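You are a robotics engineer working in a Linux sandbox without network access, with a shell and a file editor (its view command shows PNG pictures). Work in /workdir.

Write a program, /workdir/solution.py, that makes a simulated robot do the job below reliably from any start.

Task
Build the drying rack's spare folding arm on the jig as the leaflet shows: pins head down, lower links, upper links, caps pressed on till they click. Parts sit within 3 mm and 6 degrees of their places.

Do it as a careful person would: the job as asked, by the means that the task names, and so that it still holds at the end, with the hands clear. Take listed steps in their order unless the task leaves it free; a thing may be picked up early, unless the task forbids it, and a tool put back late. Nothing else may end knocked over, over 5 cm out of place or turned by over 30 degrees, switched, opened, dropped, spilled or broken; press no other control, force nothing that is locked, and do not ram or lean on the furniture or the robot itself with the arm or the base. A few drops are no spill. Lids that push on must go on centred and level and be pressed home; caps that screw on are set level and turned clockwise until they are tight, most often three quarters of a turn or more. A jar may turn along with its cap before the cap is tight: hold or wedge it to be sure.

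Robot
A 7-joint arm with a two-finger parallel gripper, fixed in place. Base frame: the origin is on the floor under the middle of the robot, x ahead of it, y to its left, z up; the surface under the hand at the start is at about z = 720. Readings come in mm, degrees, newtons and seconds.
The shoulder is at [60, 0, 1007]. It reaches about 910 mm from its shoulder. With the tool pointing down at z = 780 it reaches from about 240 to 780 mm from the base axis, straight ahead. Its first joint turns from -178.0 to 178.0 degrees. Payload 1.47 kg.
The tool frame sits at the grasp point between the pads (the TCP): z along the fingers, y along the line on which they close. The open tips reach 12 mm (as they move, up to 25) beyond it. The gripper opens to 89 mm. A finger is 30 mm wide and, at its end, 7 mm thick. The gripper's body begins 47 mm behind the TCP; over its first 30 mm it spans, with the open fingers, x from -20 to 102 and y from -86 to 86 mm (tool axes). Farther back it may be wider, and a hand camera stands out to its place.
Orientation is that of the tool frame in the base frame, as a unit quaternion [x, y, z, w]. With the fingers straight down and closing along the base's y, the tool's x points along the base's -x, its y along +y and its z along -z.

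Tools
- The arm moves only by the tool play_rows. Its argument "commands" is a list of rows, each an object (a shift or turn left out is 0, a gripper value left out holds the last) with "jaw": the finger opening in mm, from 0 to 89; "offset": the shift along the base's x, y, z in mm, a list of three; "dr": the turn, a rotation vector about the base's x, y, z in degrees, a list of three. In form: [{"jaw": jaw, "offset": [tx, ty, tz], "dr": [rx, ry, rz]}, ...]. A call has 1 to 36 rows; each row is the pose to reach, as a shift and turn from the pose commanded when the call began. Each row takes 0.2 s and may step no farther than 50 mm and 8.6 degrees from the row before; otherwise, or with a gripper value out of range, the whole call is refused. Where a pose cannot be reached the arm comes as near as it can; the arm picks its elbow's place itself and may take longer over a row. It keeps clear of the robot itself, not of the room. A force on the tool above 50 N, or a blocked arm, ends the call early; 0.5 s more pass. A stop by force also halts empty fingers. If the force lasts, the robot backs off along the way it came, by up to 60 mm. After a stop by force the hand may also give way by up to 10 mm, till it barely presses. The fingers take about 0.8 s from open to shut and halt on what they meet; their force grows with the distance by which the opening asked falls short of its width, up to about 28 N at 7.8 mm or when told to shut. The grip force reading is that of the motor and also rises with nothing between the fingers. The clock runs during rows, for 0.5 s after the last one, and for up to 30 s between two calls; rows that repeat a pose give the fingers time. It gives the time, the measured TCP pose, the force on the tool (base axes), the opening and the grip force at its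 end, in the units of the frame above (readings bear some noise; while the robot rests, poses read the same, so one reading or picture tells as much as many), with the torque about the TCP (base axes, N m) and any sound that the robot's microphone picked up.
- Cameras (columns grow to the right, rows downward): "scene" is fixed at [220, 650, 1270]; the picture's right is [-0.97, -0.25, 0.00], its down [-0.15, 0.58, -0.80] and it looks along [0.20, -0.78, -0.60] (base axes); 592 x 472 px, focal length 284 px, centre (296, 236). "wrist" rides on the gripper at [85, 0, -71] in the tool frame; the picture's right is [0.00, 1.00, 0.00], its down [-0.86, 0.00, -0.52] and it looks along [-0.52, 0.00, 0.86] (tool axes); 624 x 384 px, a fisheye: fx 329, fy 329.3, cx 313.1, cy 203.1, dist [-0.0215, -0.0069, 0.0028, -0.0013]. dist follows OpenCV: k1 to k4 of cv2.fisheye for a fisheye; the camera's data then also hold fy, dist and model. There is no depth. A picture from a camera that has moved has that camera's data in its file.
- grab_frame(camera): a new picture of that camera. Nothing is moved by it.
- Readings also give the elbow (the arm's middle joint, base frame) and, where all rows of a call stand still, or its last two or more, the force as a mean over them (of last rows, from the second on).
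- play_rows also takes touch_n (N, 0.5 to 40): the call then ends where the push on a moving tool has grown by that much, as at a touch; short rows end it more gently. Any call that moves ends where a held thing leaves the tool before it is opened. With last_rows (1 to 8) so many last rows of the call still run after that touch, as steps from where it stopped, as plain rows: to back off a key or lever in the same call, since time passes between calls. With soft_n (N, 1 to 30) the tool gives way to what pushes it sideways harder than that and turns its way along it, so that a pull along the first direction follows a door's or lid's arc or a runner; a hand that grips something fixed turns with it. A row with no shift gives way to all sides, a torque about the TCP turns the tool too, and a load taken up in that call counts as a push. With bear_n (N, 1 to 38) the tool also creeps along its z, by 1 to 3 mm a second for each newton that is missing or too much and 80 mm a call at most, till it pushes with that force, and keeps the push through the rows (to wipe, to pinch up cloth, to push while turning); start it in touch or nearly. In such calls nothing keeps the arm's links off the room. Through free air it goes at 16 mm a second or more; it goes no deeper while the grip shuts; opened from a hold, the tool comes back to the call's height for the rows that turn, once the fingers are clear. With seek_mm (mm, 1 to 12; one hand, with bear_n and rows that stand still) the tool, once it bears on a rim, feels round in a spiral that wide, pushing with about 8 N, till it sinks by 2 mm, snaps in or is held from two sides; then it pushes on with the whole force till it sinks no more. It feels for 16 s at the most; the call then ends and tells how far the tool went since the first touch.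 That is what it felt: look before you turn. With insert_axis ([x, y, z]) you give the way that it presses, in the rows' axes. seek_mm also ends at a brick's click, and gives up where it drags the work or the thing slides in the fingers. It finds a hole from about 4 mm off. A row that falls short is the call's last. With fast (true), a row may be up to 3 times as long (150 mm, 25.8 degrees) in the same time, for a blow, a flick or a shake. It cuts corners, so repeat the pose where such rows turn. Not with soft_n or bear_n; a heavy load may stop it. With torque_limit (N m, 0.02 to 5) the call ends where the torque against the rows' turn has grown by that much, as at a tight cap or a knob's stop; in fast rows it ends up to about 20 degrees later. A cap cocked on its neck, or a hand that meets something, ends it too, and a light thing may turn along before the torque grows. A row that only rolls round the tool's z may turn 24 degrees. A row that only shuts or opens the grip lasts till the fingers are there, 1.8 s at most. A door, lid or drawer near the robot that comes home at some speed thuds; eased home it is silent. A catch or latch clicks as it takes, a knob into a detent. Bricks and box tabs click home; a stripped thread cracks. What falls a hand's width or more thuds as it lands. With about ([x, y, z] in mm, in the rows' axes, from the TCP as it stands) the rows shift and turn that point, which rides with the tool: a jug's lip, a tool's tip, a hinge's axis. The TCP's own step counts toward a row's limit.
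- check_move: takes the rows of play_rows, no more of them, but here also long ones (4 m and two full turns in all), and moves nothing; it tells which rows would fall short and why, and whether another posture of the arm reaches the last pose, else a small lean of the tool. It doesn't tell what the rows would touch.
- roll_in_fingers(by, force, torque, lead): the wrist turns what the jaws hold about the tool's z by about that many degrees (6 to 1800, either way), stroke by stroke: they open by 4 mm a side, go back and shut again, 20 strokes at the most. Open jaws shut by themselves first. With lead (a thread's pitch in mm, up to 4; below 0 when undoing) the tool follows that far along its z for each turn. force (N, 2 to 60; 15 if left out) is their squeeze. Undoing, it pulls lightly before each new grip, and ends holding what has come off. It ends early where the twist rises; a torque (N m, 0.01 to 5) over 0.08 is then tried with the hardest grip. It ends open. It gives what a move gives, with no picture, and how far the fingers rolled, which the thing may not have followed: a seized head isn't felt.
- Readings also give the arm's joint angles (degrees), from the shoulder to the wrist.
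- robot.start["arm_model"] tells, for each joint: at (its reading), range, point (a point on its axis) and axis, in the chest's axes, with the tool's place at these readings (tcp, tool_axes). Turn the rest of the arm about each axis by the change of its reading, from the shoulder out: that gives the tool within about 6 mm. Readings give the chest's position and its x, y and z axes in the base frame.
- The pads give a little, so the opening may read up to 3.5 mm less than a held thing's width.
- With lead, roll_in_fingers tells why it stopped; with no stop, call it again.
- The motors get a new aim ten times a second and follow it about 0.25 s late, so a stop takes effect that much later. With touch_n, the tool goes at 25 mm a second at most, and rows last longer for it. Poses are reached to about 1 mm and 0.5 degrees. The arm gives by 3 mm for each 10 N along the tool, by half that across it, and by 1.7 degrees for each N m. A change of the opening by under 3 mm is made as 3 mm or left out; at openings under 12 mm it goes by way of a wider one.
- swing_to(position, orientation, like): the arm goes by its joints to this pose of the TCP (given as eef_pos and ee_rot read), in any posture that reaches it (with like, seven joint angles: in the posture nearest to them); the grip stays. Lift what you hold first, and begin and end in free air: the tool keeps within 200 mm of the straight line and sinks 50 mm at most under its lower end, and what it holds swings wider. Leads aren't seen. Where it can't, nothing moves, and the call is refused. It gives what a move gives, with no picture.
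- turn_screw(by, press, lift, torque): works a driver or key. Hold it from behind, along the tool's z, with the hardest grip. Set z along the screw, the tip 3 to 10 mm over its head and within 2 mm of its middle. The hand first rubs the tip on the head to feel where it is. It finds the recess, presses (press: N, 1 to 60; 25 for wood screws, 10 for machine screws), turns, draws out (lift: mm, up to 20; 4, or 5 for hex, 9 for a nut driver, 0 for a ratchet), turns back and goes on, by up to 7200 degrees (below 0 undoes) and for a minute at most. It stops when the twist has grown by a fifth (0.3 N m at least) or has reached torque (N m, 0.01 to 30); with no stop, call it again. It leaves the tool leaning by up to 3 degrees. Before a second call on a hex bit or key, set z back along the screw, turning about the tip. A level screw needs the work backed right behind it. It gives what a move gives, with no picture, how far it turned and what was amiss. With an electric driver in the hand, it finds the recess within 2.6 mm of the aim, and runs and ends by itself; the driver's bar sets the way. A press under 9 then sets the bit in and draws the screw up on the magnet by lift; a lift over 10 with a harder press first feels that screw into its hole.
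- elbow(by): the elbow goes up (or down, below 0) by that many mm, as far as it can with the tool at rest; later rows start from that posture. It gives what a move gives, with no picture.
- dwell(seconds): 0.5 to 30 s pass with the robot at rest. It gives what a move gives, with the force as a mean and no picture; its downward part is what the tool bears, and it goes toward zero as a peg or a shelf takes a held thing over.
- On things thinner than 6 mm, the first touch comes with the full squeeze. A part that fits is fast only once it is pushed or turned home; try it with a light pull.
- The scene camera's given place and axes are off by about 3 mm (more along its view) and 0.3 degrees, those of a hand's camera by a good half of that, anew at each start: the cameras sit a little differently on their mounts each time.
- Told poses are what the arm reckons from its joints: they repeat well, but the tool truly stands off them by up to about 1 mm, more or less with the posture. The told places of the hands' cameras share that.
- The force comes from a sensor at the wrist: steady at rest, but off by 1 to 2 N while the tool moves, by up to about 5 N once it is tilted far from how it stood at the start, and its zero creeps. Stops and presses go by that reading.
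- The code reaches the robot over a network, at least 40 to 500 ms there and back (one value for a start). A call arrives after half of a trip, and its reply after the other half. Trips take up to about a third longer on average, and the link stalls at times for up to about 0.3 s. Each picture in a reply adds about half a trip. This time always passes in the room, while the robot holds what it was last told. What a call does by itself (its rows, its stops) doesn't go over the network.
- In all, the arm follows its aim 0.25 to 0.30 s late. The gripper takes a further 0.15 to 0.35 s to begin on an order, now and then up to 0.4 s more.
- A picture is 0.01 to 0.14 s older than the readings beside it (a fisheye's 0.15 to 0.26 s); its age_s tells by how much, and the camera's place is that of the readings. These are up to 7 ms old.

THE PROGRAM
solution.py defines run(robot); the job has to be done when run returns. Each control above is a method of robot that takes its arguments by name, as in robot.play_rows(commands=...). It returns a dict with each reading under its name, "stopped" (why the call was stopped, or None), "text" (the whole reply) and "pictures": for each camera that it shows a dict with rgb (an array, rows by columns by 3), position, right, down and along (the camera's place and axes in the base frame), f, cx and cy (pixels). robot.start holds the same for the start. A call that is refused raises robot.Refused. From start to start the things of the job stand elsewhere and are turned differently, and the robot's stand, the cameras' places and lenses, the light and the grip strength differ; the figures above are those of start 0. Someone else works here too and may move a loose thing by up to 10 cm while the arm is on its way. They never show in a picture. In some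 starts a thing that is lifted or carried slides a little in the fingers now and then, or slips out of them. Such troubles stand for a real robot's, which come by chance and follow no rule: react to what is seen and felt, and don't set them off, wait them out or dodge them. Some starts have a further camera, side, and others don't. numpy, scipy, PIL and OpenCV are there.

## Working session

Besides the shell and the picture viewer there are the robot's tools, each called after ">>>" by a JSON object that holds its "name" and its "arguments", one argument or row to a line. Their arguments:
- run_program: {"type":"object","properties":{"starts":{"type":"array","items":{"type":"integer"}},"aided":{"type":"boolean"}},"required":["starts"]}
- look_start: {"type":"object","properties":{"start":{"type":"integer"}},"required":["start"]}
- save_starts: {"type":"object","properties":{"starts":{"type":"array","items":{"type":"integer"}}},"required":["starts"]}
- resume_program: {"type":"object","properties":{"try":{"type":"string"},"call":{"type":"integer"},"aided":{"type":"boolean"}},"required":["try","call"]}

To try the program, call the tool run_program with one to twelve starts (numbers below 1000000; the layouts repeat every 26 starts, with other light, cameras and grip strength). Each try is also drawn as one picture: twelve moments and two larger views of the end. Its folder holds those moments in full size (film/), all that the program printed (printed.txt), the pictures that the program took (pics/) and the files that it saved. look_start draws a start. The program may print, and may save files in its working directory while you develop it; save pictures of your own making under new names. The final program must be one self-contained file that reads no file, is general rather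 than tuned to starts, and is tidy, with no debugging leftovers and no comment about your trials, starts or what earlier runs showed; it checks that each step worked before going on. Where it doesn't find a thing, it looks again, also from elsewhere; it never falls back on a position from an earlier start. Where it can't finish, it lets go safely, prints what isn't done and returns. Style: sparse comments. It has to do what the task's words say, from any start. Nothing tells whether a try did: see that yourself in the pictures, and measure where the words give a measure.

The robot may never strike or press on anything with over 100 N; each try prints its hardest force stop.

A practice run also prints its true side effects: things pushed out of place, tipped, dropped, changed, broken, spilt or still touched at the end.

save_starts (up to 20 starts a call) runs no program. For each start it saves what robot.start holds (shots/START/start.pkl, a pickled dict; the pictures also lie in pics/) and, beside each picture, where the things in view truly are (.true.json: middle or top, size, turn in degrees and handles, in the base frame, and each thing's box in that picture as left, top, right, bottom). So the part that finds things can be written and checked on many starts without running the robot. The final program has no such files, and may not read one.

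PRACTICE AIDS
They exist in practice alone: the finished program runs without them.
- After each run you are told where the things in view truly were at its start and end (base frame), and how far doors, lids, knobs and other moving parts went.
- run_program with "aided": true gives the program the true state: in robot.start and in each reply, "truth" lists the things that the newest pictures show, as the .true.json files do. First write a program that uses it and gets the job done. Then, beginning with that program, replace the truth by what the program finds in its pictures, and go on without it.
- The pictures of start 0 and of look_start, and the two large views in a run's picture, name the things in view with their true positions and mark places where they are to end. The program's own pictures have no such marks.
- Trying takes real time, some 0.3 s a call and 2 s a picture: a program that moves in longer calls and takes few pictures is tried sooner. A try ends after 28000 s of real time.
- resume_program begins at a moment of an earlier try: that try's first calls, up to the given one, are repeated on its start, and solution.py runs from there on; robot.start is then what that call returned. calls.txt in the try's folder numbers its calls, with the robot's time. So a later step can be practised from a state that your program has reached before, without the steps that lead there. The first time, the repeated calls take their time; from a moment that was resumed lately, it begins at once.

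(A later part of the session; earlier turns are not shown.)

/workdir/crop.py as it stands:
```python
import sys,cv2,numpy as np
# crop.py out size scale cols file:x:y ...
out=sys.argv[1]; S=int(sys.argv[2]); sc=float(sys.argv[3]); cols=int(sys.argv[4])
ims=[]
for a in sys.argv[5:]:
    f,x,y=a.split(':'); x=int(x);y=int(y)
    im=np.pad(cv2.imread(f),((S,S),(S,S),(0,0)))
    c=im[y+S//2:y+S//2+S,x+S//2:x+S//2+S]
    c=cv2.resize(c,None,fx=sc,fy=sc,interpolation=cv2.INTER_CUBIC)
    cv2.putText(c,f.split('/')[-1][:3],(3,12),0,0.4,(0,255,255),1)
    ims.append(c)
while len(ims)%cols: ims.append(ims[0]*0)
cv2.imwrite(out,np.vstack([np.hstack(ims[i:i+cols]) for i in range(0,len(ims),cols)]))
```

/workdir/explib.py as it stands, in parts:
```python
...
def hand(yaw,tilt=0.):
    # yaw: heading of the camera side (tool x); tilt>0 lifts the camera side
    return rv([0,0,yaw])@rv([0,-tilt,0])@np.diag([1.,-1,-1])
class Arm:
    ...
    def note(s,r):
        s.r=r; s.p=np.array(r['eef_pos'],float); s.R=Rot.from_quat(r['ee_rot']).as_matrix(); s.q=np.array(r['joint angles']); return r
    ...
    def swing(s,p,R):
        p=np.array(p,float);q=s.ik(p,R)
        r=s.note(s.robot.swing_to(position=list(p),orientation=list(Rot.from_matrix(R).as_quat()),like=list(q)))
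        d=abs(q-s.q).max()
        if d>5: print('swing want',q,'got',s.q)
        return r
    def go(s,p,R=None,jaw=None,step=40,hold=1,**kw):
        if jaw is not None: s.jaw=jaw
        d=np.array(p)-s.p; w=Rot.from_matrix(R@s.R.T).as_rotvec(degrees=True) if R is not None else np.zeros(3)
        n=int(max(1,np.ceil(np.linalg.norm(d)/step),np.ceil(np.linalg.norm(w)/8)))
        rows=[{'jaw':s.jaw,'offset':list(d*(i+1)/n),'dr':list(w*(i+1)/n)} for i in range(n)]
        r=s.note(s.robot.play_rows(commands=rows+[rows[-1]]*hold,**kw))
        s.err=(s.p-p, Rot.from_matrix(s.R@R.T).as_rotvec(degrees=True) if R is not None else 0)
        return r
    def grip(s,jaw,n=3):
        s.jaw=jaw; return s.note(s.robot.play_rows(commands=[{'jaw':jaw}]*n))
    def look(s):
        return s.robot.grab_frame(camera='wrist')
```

```bash
cd /workdir && cat > /tmp/geo.py <<'E'
import pickle,glob,cv2,numpy as np
from scipy.spatial.transform import Rotation as Rot
from scipy.optimize import least_squares
from scipy import ndimage as ndi
np.set_printoptions(precision=2,suppress=True,linewidth=200)
def proj(pic,P,cal=np.zeros(7)):
    A=np.array([pic['right'],pic['down'],pic['along']])
    c=((P-pic['position'])@A.T-cal[:3])@Rot.from_rotvec(np.radians(cal[3:6])).as_matrix()
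    r=np.hypot(c[...,0],c[...,1]);t=np.arctan2(r,c[...,2]);k=pic['dist']
    s=t*(1+k[0]*t**2+k[1]*t**4+k[2]*t**6+k[3]*t**8)/np.maximum(r,1e-9)*(1+cal[6]/100)
    return np.stack([pic['f']*s*c[...,0]+pic['cx']-.5,pic['fy']*s*c[...,1]+pic['cy']-.5],-1)
def circ(c,r,n=48):
    a=np.arange(n)*2*np.pi/n
    return c+r*np.c_[np.cos(a),np.sin(a),0*a]
def edges(g,uv,nrm,W):
    s=np.arange(-W,W+.01,.25)
    p=uv[:,None]+nrm[:,None]*s[None,:,None]
    pr=ndi.map_coordinates(g,[p[...,1],p[...,0]],order=1)
    d=-ndi.gaussian_filter1d(pr,2.5,order=1,axis=1,mode='nearest')*4
    i=np.clip(d.argmax(1),1,len(s)-2);k=np.arange(len(i))
    a,b,c=d[k,i-1],d[k,i],d[k,i+1]
    off=s[i]+.25*np.clip(.5*(a-c)/np.minimum(a-2*b+c,-1e-6),-1,1)
    return uv+nrm*off[:,None],b
def model(x):
    c=x[:3];a=np.radians(x[3]);u=np.array([np.cos(a),np.sin(a),0]);v=np.array([-u[1],u[0],0])
    return [c+u*x[4],c-u*x[4],c+v*x[5],c-v*x[5]]
for f in sorted(glob.glob('runs/007*/data.pkl')):
    d=pickle.load(open(f,'rb'));V=[x for x in d if x['tag']=='jig']
    tr=V[0]['truth'];tr=tr['things'] if isinstance(tr,dict) else tr
    j=[t for t in tr if t['name']=='link jig'][0]['centre']
    x=np.r_[j[0],j[1],752,0,53,60,14,8.7,np.zeros(7)]
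    for it,W in enumerate([7,5,3,2,2]):
        obs=[]
        for v in V:
            g=v['pic']['rgb'].astype(float).mean(2)
            for k,c in enumerate(model(x)):
                for ri,sg in((6,1),(7,-1)):
                    uv=proj(v['pic'],circ(c,x[ri]),x[8:]);t=np.roll(uv,-1,0)-np.roll(uv,1,0);n=np.c_[t[:,1],-t[:,0]];n/=np.linalg.norm(n,axis=1)[:,None]
                    n*=np.sign(((uv-uv.mean(0))*n).sum(1))[:,None]*sg
                    e,w=edges(g,uv,n,W); obs.append((v,k,ri,e,n,(w>6)*np.minimum(w/20,1)))
        def res(x):
            m=model(x)
            return np.concatenate([((proj(v['pic'],circ(m[k],x[ri]),x[8:])-e)*n).sum(1)*w for v,k,ri,e,n,w in obs]+[(x[2]-752)*np.ones(1)*10,x[14:]*10])
        r=least_squares(res,x,loss='soft_l1',f_scale=.4);x=r.x
    print(f[9:16],(x[:3]-[j[0],j[1],752]),x[3:8],'cal',x[8:],'rms',np.sqrt(np.mean(r.fun**2)).round(2),np.median(abs(r.fun)).round(2))
E
python3 /tmp/geo.py
```

```text
start28 [-95786.77 119081.21     -0.  ] [      33.41 14453923.37 15765332.97  4148742.76  2478759.93] cal [-12093237.87   6322033.65 -47239369.45        -0.54        17.03       -28.87        -0.35] rms 0.47 0.0
start32 [-0.02 -0.39 -0.  ] [-4.35 69.99 76.37 18.12 10.37] cal [  7.64   3.01 -52.77  -0.11  -2.32   3.7    0.01] rms 0.21 0.15
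start34 [-0.05 -0.34  0.  ] [-9.41 71.03 77.52 18.19 10.65] cal [ 18.29   3.91 -55.3    0.04  -4.97   7.99   0.01] rms 0.2 0.12
start36 [-0.24 -1.05  0.  ] [-2.31 45.57 49.68 11.73  6.79] cal [ 2.28 -1.97 32.59 -0.21 -1.41  1.88  0.01] rms 0.24 0.16
start39 [ 0.58 -0.44 -0.  ] [-3.08 38.67 42.21  9.93  5.8 ] cal [ 2.48 -3.69 56.32 -0.06 -1.5   2.77  0.01] rms 0.23 0.15
start42 [ 0.05 -0.31 -0.  ] [-1.71 69.45 75.77 17.86 10.4 ] cal [  2.3    2.86 -48.35  -0.07  -0.97   1.42   0.01] rms 0.23 0.15
start45 [0.06 0.   0.  ] [-1.83 54.08 59.   13.9   8.09] cal [ 1.42  0.82  4.98  0.02 -0.93  1.75  0.01] rms 0.26 0.16
start46 [ 0.51 -0.4  -0.  ] [33.24 69.27 75.64 17.9  10.31] cal [-59.75  18.21 -40.54  -0.09  17.26 -28.72   0.01] rms 0.32 0.2
start47 [ 0.6  -0.23  0.  ] [80.79 79.74 87.12 33.22 11.96] cal [-119.34   96.73  -26.29   -0.13   41.81  -68.95   -0.  ] rms 0.42 0.05
start51 [ 0.07 -0.07 -0.  ] [40.49 48.79 53.16 12.51  7.31] cal [-47.91  12.28  28.88  -0.07  21.03 -34.38   0.  ] rms 0.35 0.24
```

```bash
cd /workdir && sed -i "s/V=\[x for x in d if x\['tag'\]=='jig'\]/V=[x for x in d if x['tag']=='jig']+[d[2]]/; s/x\[14:\]\*10\]/x[14:]*1,x[8:11]*.2,x[11:14]*1]/; s/(x\[2\]-752)\*np.ones(1)\*10/(x[2]-752)*np.ones(1)*.5/" /tmp/geo.py && python3 /tmp/geo.py
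```

```text
start28 [-0.05  0.3   0.03] [-0.43 55.19 60.17 14.14  8.28] cal [ 0.2  -1.46 -0.11  0.06 -0.26  0.07  0.14] rms 0.45 0.23
start32 [ 0.05 -0.18 -0.15] [-0.2  55.18 60.2  14.31  8.18] cal [-0.54 -0.84 -1.68 -0.07 -0.15  0.16 -0.08] rms 0.24 0.17
start34 [ 0.02 -0.25  0.2 ] [-0.08 55.23 60.24 14.15  8.28] cal [-0.02 -1.01 -2.4   0.05 -0.15  0.    0.21] rms 0.23 0.15
start36 [-0.19 -1.3  -1.5 ] [-0.18 54.2  59.11 13.96  8.08] cal [-0.54 -0.45  2.43 -0.21 -0.25  0.08  1.05] rms 0.26 0.16
start39 [ 0.67 -0.34  1.28] [-0.39 54.96 59.99 14.12  8.24] cal [-0.06  1.38 -0.85 -0.06 -0.12  0.44  0.37] rms 0.25 0.17
start42 [ 0.07 -0.29  0.69] [-0.22 55.29 60.33 14.23  8.28] cal [-0.51 -0.42 -0.81 -0.08 -0.21  0.14 -0.01] rms 0.25 0.17
start45 [ 0.07 -0.01  0.76] [-0.16 55.22 60.24 14.19  8.27] cal [-1.05  1.51  0.4   0.02 -0.04  0.31  0.05] rms 0.25 0.16
start46 [ 0.32 -0.12  1.24] [ 0.56 55.56 60.75 14.37  8.28] cal [-1.28  0.45 -2.98 -0.02  0.36 -0.7  -0.48] rms 0.41 0.23
start47 [-0.48 -0.59 -1.82] [-1.39 54.71 59.74 14.03  8.2 ] cal [-0.94 -0.19  5.68 -0.11 -0.85  1.3   0.01] rms 0.57 0.22
start51 [ 0.21  0.12 -1.39] [ 0.59 55.44 60.37 14.22  8.31] cal [ 1.59 -0.52 -1.06 -0.1   0.29 -0.3  -0.01] rms 0.43 0.24
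```

```bash
cd /workdir && cat > /tmp/sheet.py <<'E'
import pickle,glob,cv2,numpy as np,sys
exec(open('/tmp/geo.py').read().split('for f in sorted')[0])
ims=[]
for f in sorted(glob.glob('runs/00[67]*/data.pkl')):
    d=pickle.load(open(f,'rb'));row=[]
    for x in d:
        t=x['tag']
        if isinstance(t,dict) and t['name']==sys.argv[1]:
            u,v=proj(x['pic'],np.array(t['centre'])).round().astype(int)
            im=np.pad(x['pic']['rgb'],((40,40),(40,40),(0,0)))[v:v+80,u:u+80,::-1]
            row.append(cv2.resize(im,(140,140),interpolation=cv2.INTER_CUBIC))
    ims.append(np.hstack(row))
cv2.imwrite(sys.argv[2],np.vstack(ims))
E
python3 /tmp/sheet.py 'pivot pin' v/a.png; python3 /tmp/sheet.py 'pin cap' v/b.png
```

```text
(no output)
```

View /workdir/v/a.png

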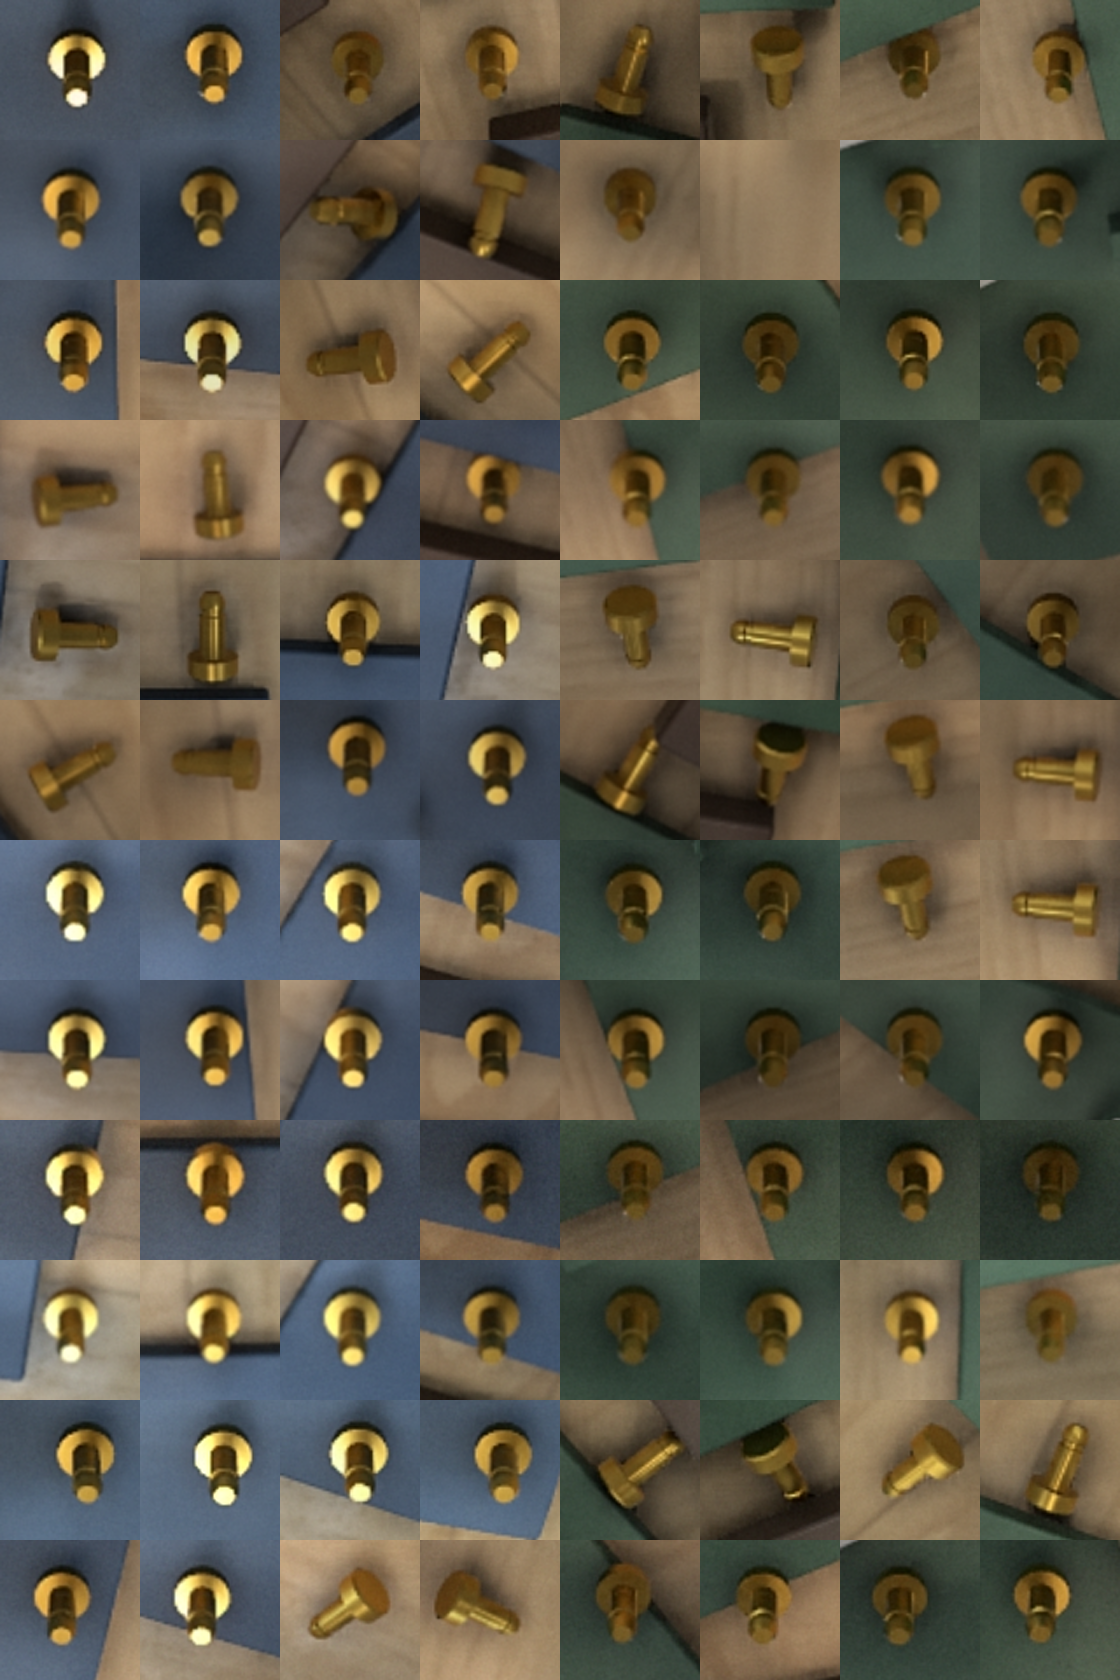

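View /workdir/v/b.png

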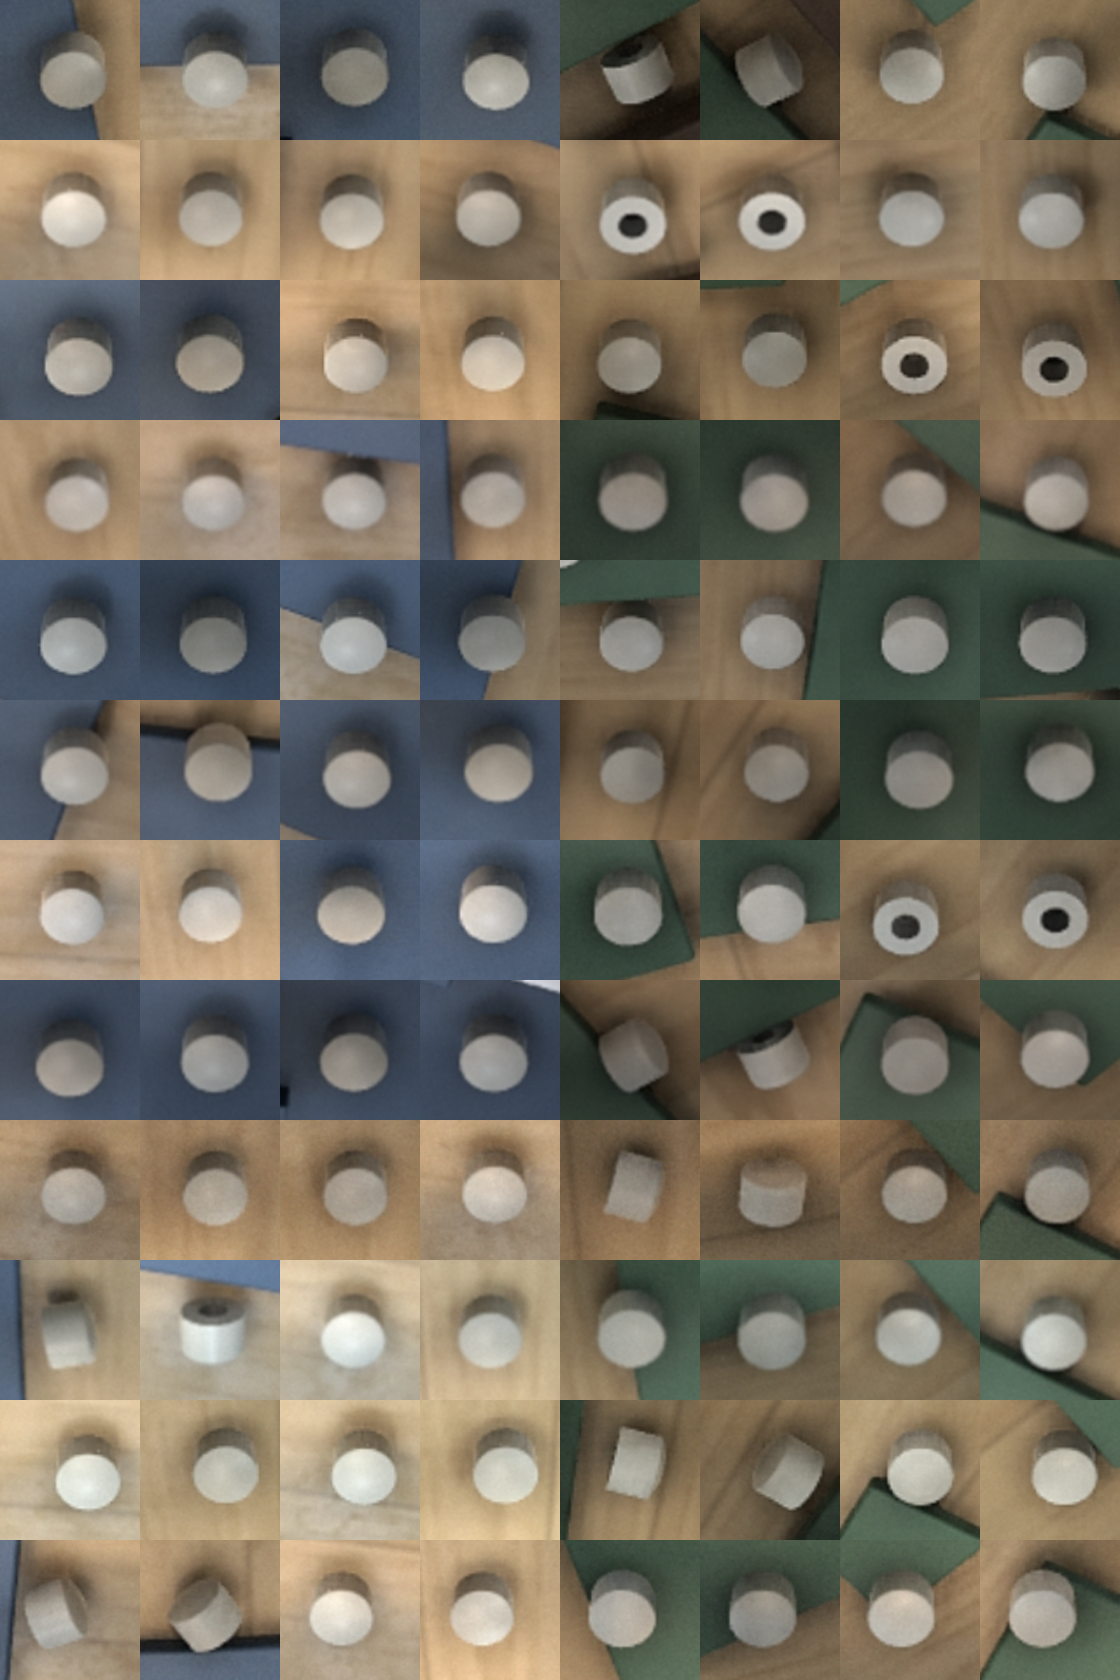

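```bash
cd /workdir && cat > /tmp/feat.py <<'E'
import pickle,glob,cv2,numpy as np,sys
exec(open('/tmp/geo.py').read().split('for f in sorted')[0])
rows=[]
for s,i in [(45,1),(46,3),(32,3),(28,1)]:
    d=pickle.load(open(f'runs/007_start{s}/data.pkl','rb'));pic=d[i]['pic']
    im=cv2.GaussianBlur(pic['rgb'].astype(np.float32),(0,0),.8)
    L=np.log(im+6)
    y=(L[...,0]+L[...,1])/2-L[...,2]; r=L[...,0]-L[...,1]; w=L.min(2)
    f=lambda a,lo,hi: np.repeat(np.clip((a-lo)/(hi-lo)*255,0,255)[...,None],3,2).astype(np.uint8)
    rows.append(np.hstack([pic['rgb'][:,:,::-1],f(y,-.5,1.5),f(w,3.5,5.5)]))
cv2.imwrite('v/a.png',cv2.resize(np.vstack(rows),None,fx=.8,fy=.8,interpolation=cv2.INTER_AREA))
E
python3 /tmp/feat.py
```

```text
(no output)
```

View /workdir/v/a.png

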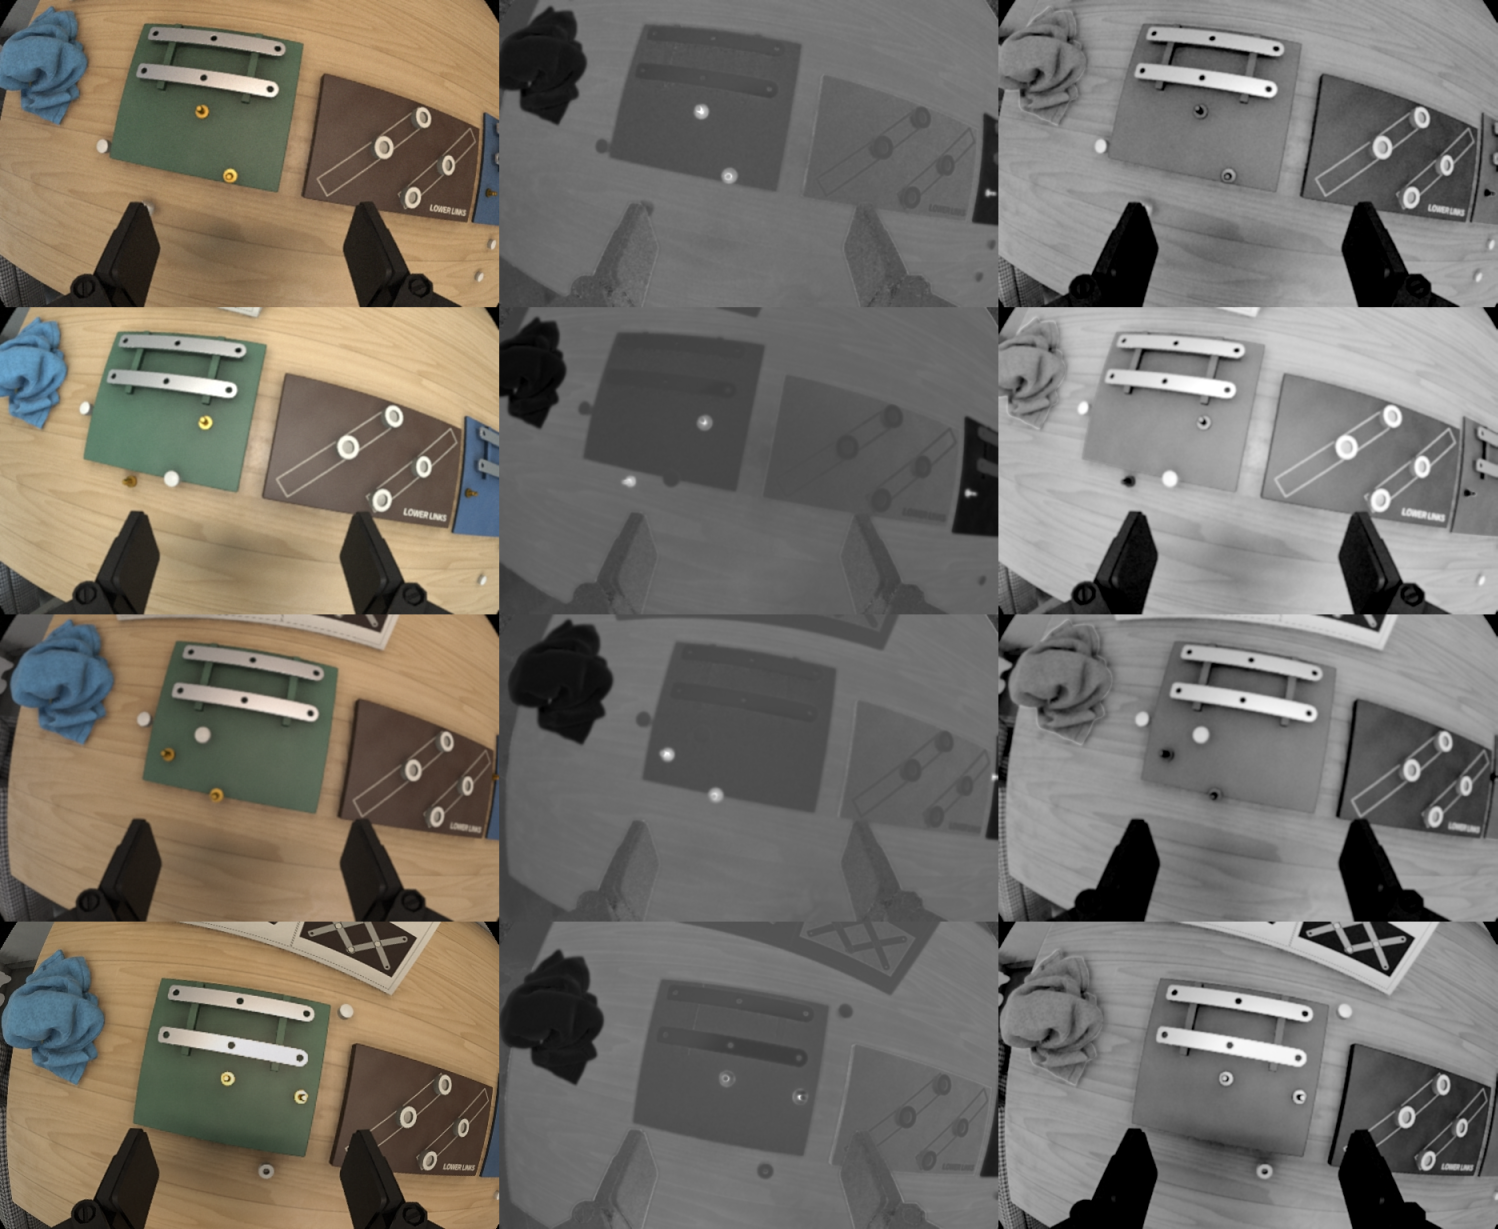

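```bash
cd /workdir && cat > e.py <<'E'
def run(robot):
    a=Arm(robot)
    def settle(p,R,n=3):
        out=[]
        for i in range(n):
            a.go(p,R,hold=0); out.append(np.r_[a.err[0],a.err[1]].round(1).tolist())
        return out
    R=hand(0)
    a.swing([529,-210,820],R); print('swing',a.p)
    a.grip(30); print('grip',a.p)
    for i in range(4): a.grip(30,1); print('still',a.p)
    print(settle([529,-210,820],R,5))
    a.look()
    print(settle([529,-210,764],R,4)); a.look()
    r=a.grip(0); print(r['text']); a.look()
    a.go([529,-210,830],R); a.look()
    a.swing([483,20,830],R); a.look()
    # head bottom is 35 below the TCP
    print(settle([483,20,791],R,3)); a.look()
    for d in [(x,0) for x in np.arange(-2,2.1,.5)]+[(0,y) for y in np.arange(-2,2.1,.5)]:
        p=np.array([483+d[0],20+d[1],790]); settle(p,R,2); p0=a.p
        r=a.go(np.r_[a.p[:2],778],R,step=1,hold=0,touch_n=3)
        print(d,p0,a.p,r['ft_force'],r['time_s'],r['grip_width'],[k for k in r if 'sound' in k])
        a.go(np.r_[a.p[:2],790],R)
    a.look()
E
cat explib.py e.py > solution.py
```

```text
(no output)
```

>>> {"name": "run_program", "arguments": {
  "starts": [0]
}}

```text
start 0: the program ran to its end; ended at 119 s after 100 calls; force stops 0; side effects: lazy pin is still touched; picture: runs/008_start0/film.png
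truly, at the start (base frame, mm): pivot pin middle [477.0, 273.0, 742.0], turned 90.0 degrees; pivot pin middle [529.0, 203.0, 742.0], turned 11.0 degrees; pivot pin middle [371.0, -247.0, 733.0], turned 127.0 degrees; pivot pin middle [529.0, -210.0, 742.0], turned 78.0 degrees; flat link middle [591.0, 312.0, 743.0], turned -95.0 degrees; flat link middle [578.0, -275.0, 743.0], turned -90.0 degrees; flat link middle [646.0, 307.0, 743.0], turned -95.0 degrees; flat link middle [633.0, -275.0, 743.0], turned -90.0 degrees; pin cap middle [447.0, 330.0, 727.0], turned -22.0 degrees; pin cap middle [555.0, 360.0, 736.0], turned 127.0 degrees; pin cap middle [527.0, -351.0, 736.0], turned -136.0 degrees; pin cap middle [463.0, -266.0, 736.0], turned 15.0 degrees; blue parts board middle [558.0, -275.0, 730.0], turned -90.0 degrees; link jig middle [538.0, 20.0, 736.0], turned -90.0 degrees
truly, at the end (base frame, mm): pivot pin middle [477.0, 273.0, 742.0], turned 90.0 degrees; pivot pin middle [529.0, 203.0, 742.0], turned 11.0 degrees; pivot pin middle [371.0, -247.0, 733.0], turned 127.0 degrees; pivot pin middle [484.0, 22.0, 767.0], turned 76.0 degrees; flat link middle [591.0, 312.0, 743.0], turned -95.0 degrees; flat link middle [578.0, -275.0, 743.0], turned -90.0 degrees; flat link middle [646.0, 307.0, 743.0], turned -95.0 degrees; pin cap middle [447.0, 330.0, 727.0], turned -22.0 degrees; pin cap middle [555.0, 360.0, 736.0], turned 127.0 degrees; pin cap middle [463.0, -266.0, 736.0], turned 15.0 degrees; link jig middle [538.0, 20.0, 736.0], turned -90.0 degrees; green parts board middle [572.0, 314.0, 730.0], turned -95.0 degrees; blue parts board middle [558.0, -275.0, 730.0], turned -90.0 degrees
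19.9]
[[0.0, 0.0, -0.1, -0.1, 0.0, -0.1], [0.0, -0.2, 0.0, 0.3, 0.1, 0.3], [0.0, 0.0, -0.1, -0.1, 0.0, -0.1], [-0.1, 0.0, -0.1, -0.1, 0.0, -0.1], [-0.1, 0.0, -0.1, -0.1, 0.0, -0.1]]
[[0.4, -0.4, 1.1, 0.2, -0.1, 0.5], [0.1, 0.1, -1.2, 0.2, -0.1, -0.1], [0.0, 0.5, 1.4, -0.5, 0.2, -0.1], [-0.2, 0.5, -0.9, 0.3, -0.1, 0.0]]
time_s: 21.5
eef_pos: [528.7, -209.9, 763.0]
ee_rot: [1.0, -0.001, 0.001, -0.002]
ft_force: [0.2, 0.2, 0.0]
mean force: [0.22, 0.13, 0.02]
ft_torque: [-0.02, 0.03, 0.01]
grip_width: 7.6
grasp_force: 27.9
joint angles: [-25.7, 26.5, 1.6, 118.5, -0.8, 35.0, -23.7]
elbow: [220.9, -75.9, 1246.1]
joints allow a turn about the tool's z of: [240.0, -190.0]
chest position: [-0.1, -0.1, 1007.0]
chest axes: [[1.0, 0.0, 0.0], [0.0, 1.0, 0.0], [0.0, 0.0, 1.0]]
[[0.5, -0.4, -0.4, -0.1, 0.0, -0.1], [0.6, -0.4, 0.0, 0.0, -0.2, -0.1], [-0.7, 0.4, -0.2, 0.0, -0.2, 0.0]]
(np.float64(-2.0), 0) [480.6  20.  789.7] [480.6  19.8 787.9] [0.3, 0.1, 0.3] 31.9 7.6 []
(np.float64(-1.5), 0) [481.5  20.  790.7] [482.   20.1 782.4] [1.7, 0.5, -0.8] 37.5 7.6 []
(np.float64(-1.0), 0) [482.4  20.  789.8] [482.7  20.1 782. ] [0.0, 0.2, 0.0] 43.6 7.6 []
(np.float64(-0.5), 0) [482.4  20.4 790.9] [482.8  20.1 782.1] [0.0, 0.1, 0.1] 49.5 7.6 []
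(np.float64(0.0), 0) [483.7  20.6 790.5] [483.3  20.5 787.4] [0.0, 0.1, 0.0] 54.3 7.6 []
(np.float64(0.5), 0) [484.   21.  789.6] [484.1  20.5 787.6] [0.1, 0.1, 0.2] 58.9 7.6 []
(np.float64(1.0), 0) [483.8  20.7 790.1] [483.7  20.8 787.6] [0.0, 0.1, 0.3] 63.6 7.6 []
(np.float64(1.5), 0) [484.9  20.2 790.8] [485.2  20.5 787.7] [0.1, 0.1, 0.4] 68.5 7.6 []
(np.float64(2.0), 0) [484.9  20.5 790.8] [484.9  20.4 787.5] [0.2, 0.3, 0.2] 73.3 7.6 []
(0, np.float64(-2.0)) [483.4  18.  789.5] [483.5  18.1 787.7] [0.2, 0.1, -0.3] 78.0 7.6 []
(0, np.float64(-1.5)) [482.   18.5 789.4] [482.5  18.6 787.6] [0.2, 0.2, 0.2] 82.7 7.6 []
(0, np.float64(-1.0)) [483.   18.5 789.6] [483.3  18.7 787.6] [0.1, 0.3, 0.2] 87.4 7.6 []
(0, np.float64(-0.5)) [482.4  19.6 789.5] [482.6  20.1 786.7] [0.4, 0.7, -0.4] 92.4 7.6 []
(0, np.float64(0.0)) [482.9  19.8 790.8] [483.1  20.2 786.9] [0.1, 0.3, 0.1] 97.3 7.6 []
(0, np.float64(0.5)) [482.9  20.4 789.9] [483.1  20.4 781.7] [0.2, 0.2, 0.2] 103.2 7.6 []
(0, np.float64(1.0)) [482.6  21.2 790.6] [482.6  20.7 786.9] [0.0, -0.1, 0.2] 108.3 7.6 []
(0, np.float64(1.5)) [483.   20.7 789.9] [482.9  20.6 786.8] [0.1, -0.1, 0.1] 113.0 7.6 []
(0, np.float64(2.0)) [483.   21.8 789.4] [483.4  21.9 787.5] [0.1, 0.2, 0.3] 117.9 7.6 []
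```

```bash
cd /workdir && head -7 runs/008_start0/printed.txt; P=runs/008_start0/pics; ls $P/*wrist.png; python3 crop.py v/a.png 200 2 3 $(ls $P/*wrist.png | tail -6 | sed 's/$/:312:230/')
```

```text
swing [ 529.  -210.   819.7]
grip [ 529.  -210.   819.9]
still [ 529.  -210.1  819.9]
still [ 529.  -210.   819.9]
still [ 529.  -210.   819.9]
still [ 529.  -210.   819.9]
[[0.0, 0.0, -0.1, -0.1, 0.0, -0.1], [0.0, -0.2, 0.0, 0.3, 0.1, 0.3], [0.0, 0.0, -0.1, -0.1, 0.0, -0.1], [-0.1, 0.0, -0.1, -0.1, 0.0, -0.1], [-0.1, 0.0, -0.1, -0.1, 0.0, -0.1]]
runs/008_start0/pics/000_wrist.png
runs/008_start0/pics/014_wrist.png
runs/008_start0/pics/020_wrist.png
runs/008_start0/pics/022_wrist.png
runs/008_start0/pics/025_wrist.png
runs/008_start0/pics/027_wrist.png
runs/008_start0/pics/032_wrist.png
runs/008_start0/pics/120_wrist.png
```

View /workdir/v/a.png

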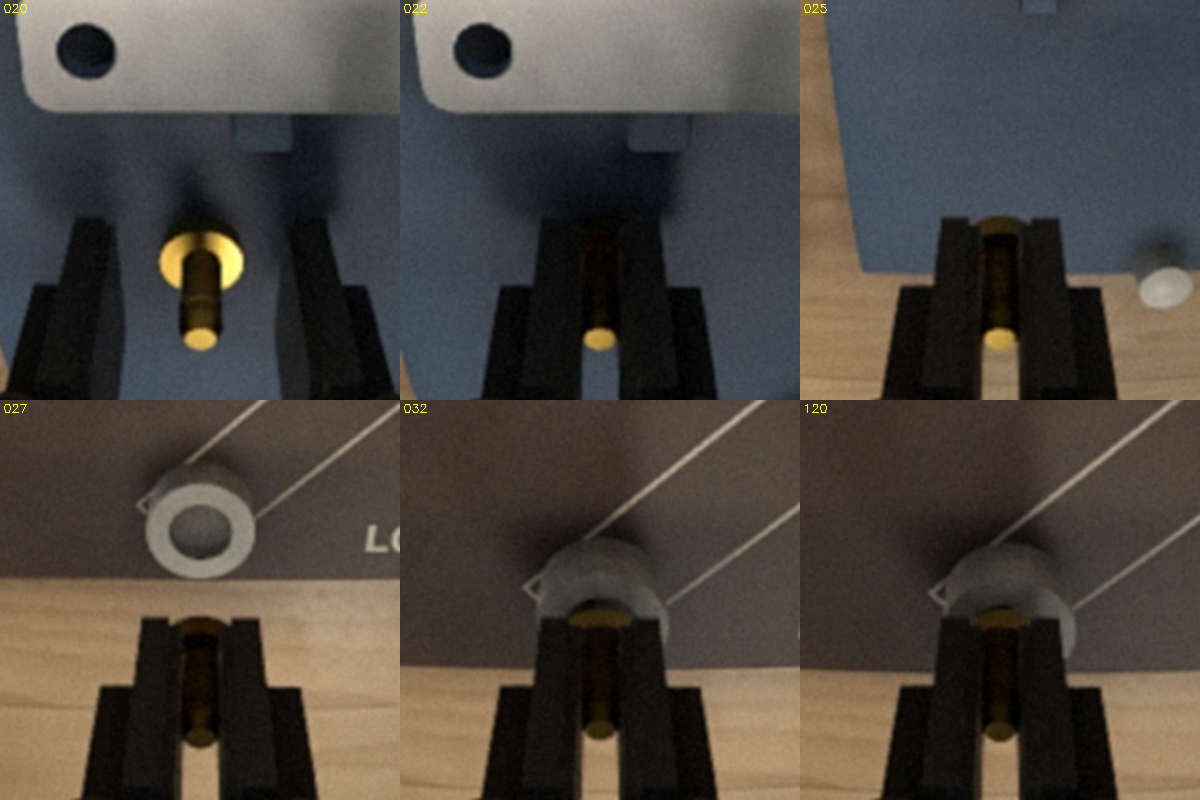

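```bash
cd /workdir && cat > e.py <<'E'
def run(robot):
    a=Arm(robot)
    R=hand(0); c=np.array([400.,0,820])
    a.swing(c,R); print('swing',a.p-c)
    def rows(ds,**kw):
        nonlocal c
        r=a.note(robot.play_rows(commands=[{'offset':list(map(float,d))} for d in ds],**kw)); c=c+ds[-1]
        return (a.p-c).round(1).tolist()+[round(float(np.degrees(Rot.from_matrix(a.R@R.T).magnitude())),1)]
    Z=np.zeros(3)
    rng=np.random.default_rng(0)
    for k in range(4):
        d=rng.normal(size=3)*15
        print('move',rows([d]),'still',[rows([Z]) for i in range(4)])
    for k in range(4):
        d=rng.normal(size=3)*15
        print('move+hold5',rows([d]*6),'still',[rows([Z]) for i in range(2)])
    for k in range(5):
        d=rng.normal(size=3)*.4
        print('tiny',d,rows([d]),'still',[rows([Z]) for i in range(2)])
    for k in range(4):
        d=np.array([0,0,(-1)**k*3.])
        print('slow',rows([d*i/10 for i in range(1,11)]),'still',[rows([Z]) for i in range(2)])
    for k in range(3):
        d=rng.normal(size=3)*15
        e=rows([d]); r=a.note(robot.dwell(seconds=1)); print('dwell',e,(a.p-c).round(1))
    for k in range(3):
        c=c+rng.normal(size=3)*30; a.swing(c,R); print('swing',(a.p-c).round(1),[rows([Z]) for i in range(2)])
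E
cat explib.py e.py > solution.py
```

```text
(no output)
```

>>> {"name": "run_program", "arguments": {
  "starts": [0]
}}

```text
start 0: the program ran to its end; ended at 88 s after 75 calls; force stops 0; side effects: none; picture: runs/009_start0/film.png
truly, at the start (base frame, mm): pivot pin middle [477.0, 273.0, 742.0], turned 90.0 degrees; pivot pin middle [529.0, 203.0, 742.0], turned 11.0 degrees; pivot pin middle [371.0, -247.0, 733.0], turned 127.0 degrees; pivot pin middle [529.0, -210.0, 742.0], turned 78.0 degrees; flat link middle [591.0, 312.0, 743.0], turned -95.0 degrees; flat link middle [578.0, -275.0, 743.0], turned -90.0 degrees; flat link middle [646.0, 307.0, 743.0], turned -95.0 degrees; flat link middle [633.0, -275.0, 743.0], turned -90.0 degrees; pin cap middle [447.0, 330.0, 727.0], turned -22.0 degrees; pin cap middle [555.0, 360.0, 736.0], turned 127.0 degrees; pin cap middle [527.0, -351.0, 736.0], turned -136.0 degrees; pin cap middle [463.0, -266.0, 736.0], turned 15.0 degrees; blue parts board middle [558.0, -275.0, 730.0], turned -90.0 degrees; link jig middle [538.0, 20.0, 736.0], turned -90.0 degrees
truly, at the end (base frame, mm): pivot pin middle [477.0, 273.0, 742.0], turned 90.0 degrees; pivot pin middle [529.0, 203.0, 742.0], turned 11.0 degrees; pivot pin middle [371.0, -247.0, 733.0], turned 127.0 degrees; pivot pin middle [529.0, -210.0, 742.0], turned 78.0 degrees; flat link middle [591.0, 312.0, 743.0], turned -95.0 degrees; flat link middle [578.0, -275.0, 743.0], turned -90.0 degrees; flat link middle [646.0, 307.0, 743.0], turned -95.0 degrees; flat link middle [633.0, -275.0, 743.0], turned -90.0 degrees; pin cap middle [447.0, 330.0, 727.0], turned -22.0 degrees; pin cap middle [555.0, 360.0,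 736.0], turned 127.0 degrees; pin cap middle [527.0, -351.0, 736.0], turned -136.0 degrees; pin cap middle [463.0, -266.0, 736.0], turned 15.0 degrees; link jig middle [538.0, 20.0, 736.0], turned -90.0 degrees; green parts board middle [572.0, 314.0, 730.0], turned -95.0 degrees; blue parts board middle [558.0, -275.0, 730.0], turned -90.0 degrees
swing [-0.2 -0.3 -0.5]
move [-0.1, -0.3, 0.2, 0.1] still [[-0.3, -0.2, -0.1, 0.2], [-0.3, -0.2, -0.1, 0.2], [-0.3, -0.2, -0.1, 0.2], [-0.3, -0.2, -0.1, 0.2]]
move [-0.4, -0.3, -0.3, 0.3] still [[-0.3, -0.2, -0.4, 0.2], [-0.3, -0.2, -0.3, 0.2], [-0.3, -0.2, -0.3, 0.2], [-0.3, -0.2, -0.4, 0.2]]
move [0.5, -0.2, 0.1, 0.3] still [[0.1, -0.4, 0.2, 0.2], [0.1, -0.4, 0.2, 0.2], [0.1, -0.4, 0.2, 0.2], [0.1, -0.4, 0.2, 0.2]]
move [-0.0, 0.1, -0.4, 0.1] still [[0.3, 0.2, -0.4, 0.2], [0.2, 0.2, -0.4, 0.2], [0.2, 0.2, -0.4, 0.2], [0.2, 0.2, -0.4, 0.2]]
move+hold5 [0.4, -0.3, -0.1, 0.2] still [[0.3, -0.3, -0.1, 0.2], [0.3, -0.3, -0.1, 0.2]]
move+hold5 [0.2, 0.5, -0.4, 0.2] still [[0.2, 0.6, -0.3, 0.2], [0.2, 0.5, -0.3, 0.2]]
move+hold5 [0.1, -0.3, 0.3, 0.2] still [[0.2, -0.3, 0.3, 0.2], [0.2, -0.3, 0.3, 0.2]]
move+hold5 [0.1, -0.7, 0.1, 0.2] still [[0.1, -0.7, 0.1, 0.2], [0.1, -0.7, 0.1, 0.2]]
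tiny [ 0.36  0.04 -0.3 ] [-0.2, -0.7, 0.4, 0.2] still [[-0.2, -0.7, 0.4, 0.2], [-0.2, -0.7, 0.4, 0.2]]
tiny [-0.37 -0.18  0.09] [0.2, -0.5, 0.3, 0.2] still [[0.2, -0.5, 0.3, 0.2], [0.2, -0.5, 0.3, 0.2]]
tiny [-0.4  -0.08 -0.06] [0.6, -0.4, 0.4, 0.2] still [[0.6, -0.4, 0.4, 0.2], [0.6, -0.4, 0.4, 0.2]]
tiny [0.22 0.09 0.14] [0.3, -0.5, 0.2, 0.2] still [[0.3, -0.5, 0.2, 0.2], [0.3, -0.5, 0.2, 0.2]]
tiny [-0.26 -0.05  0.31] [0.6, -0.5, -0.1, 0.2] still [[0.6, -0.5, -0.1, 0.2], [0.6, -0.5, -0.1, 0.2]]
slow [0.5, -0.6, 0.2, 0.2] still [[0.3, -0.6, 0.1, 0.2], [0.4, -0.6, 0.1, 0.2]]
slow [-0.1, -0.7, -0.6, 0.2] still [[0.0, -0.7, -0.4, 0.2], [0.0, -0.7, -0.5, 0.2]]
slow [0.4, -0.3, -0.2, 0.2] still [[0.3, -0.3, -0.3, 0.2], [0.3, -0.3, -0.3, 0.2]]
slow [-0.1, -0.5, -0.4, 0.2] still [[0.0, -0.5, -0.3, 0.2], [-0.1, -0.5, -0.3, 0.2]]
dwell [-1.0, -0.4, -0.4, 0.4] [-0.7 -0.3 -0.1]
dwell [-0.3, 0.0, -0.4, 0.2] [-0.3  0.  -0.4]
dwell [0.2, 0.7, 0.4, 0.0] [0.1 0.2 0. ]
swing [ 0.4  0.1 -0.3] [[0.2, -0.2, -0.2, 0.2], [0.2, -0.2, -0.2, 0.2]]
swing [ 0.   0.1 -0.2] [[0.5, 0.1, -0.2, 0.2], [0.5, 0.1, -0.3, 0.2]]
swing [-0.2 -0.3  0. ] [[0.2, -0.4, 0.0, 0.2], [0.2, -0.4, 0.0, 0.2]]
```

```bash
cd /workdir && cat > /tmp/o.py <<'E'
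import pickle,glob,cv2,numpy as np,sys
exec(open('/tmp/geo.py').read().split('for f in sorted')[0])
def ortho(pic,c,yaw,z,W,H,s):
    a=np.radians(yaw);u=np.array([np.cos(a),np.sin(a),0]);v=np.array([u[1],-u[0],0])
    X,Y=np.meshgrid((np.arange(W*s)+.5)/s-W/2,(np.arange(H*s)+.5)/s-H/2)
    P=np.array([c[0],c[1],z])+X[...,None]*u+Y[...,None]*v
    uv=proj(pic,P).astype(np.float32)
    im=cv2.remap(pic['rgb'],uv[...,0],uv[...,1],cv2.INTER_CUBIC)[:,:,::-1].copy()
    for x in range(-W//20*10,W//2,10): cv2.line(im,(int((x+W/2)*s),0),(int((x+W/2)*s),12 if x%50 else 24),(0,255,255),1)
    for y in range(-H//20*10,H//2,10): cv2.line(im,(0,int((y+H/2)*s)),(12 if y%50 else 24,int((y+H/2)*s)),(0,255,255),1)
    return im
if __name__=='__main__':
    d=pickle.load(open('runs/007_start34/data.pkl','rb'))
    ims=[]
    for x in d:
        t=x['tag']
        if isinstance(t,dict) and t['name']=='flat link' and len(ims)<2: ims.append(ortho(x['pic'],t['centre'],t['yaw'],746,240,60,5))
    ims.append(ortho(d[0]['pic'],[558,365],-90,741,240,160,5))
    cv2.imwrite('v/a.png',np.vstack(ims))
E
python3 /tmp/o.py
```

```text
(no output)
```

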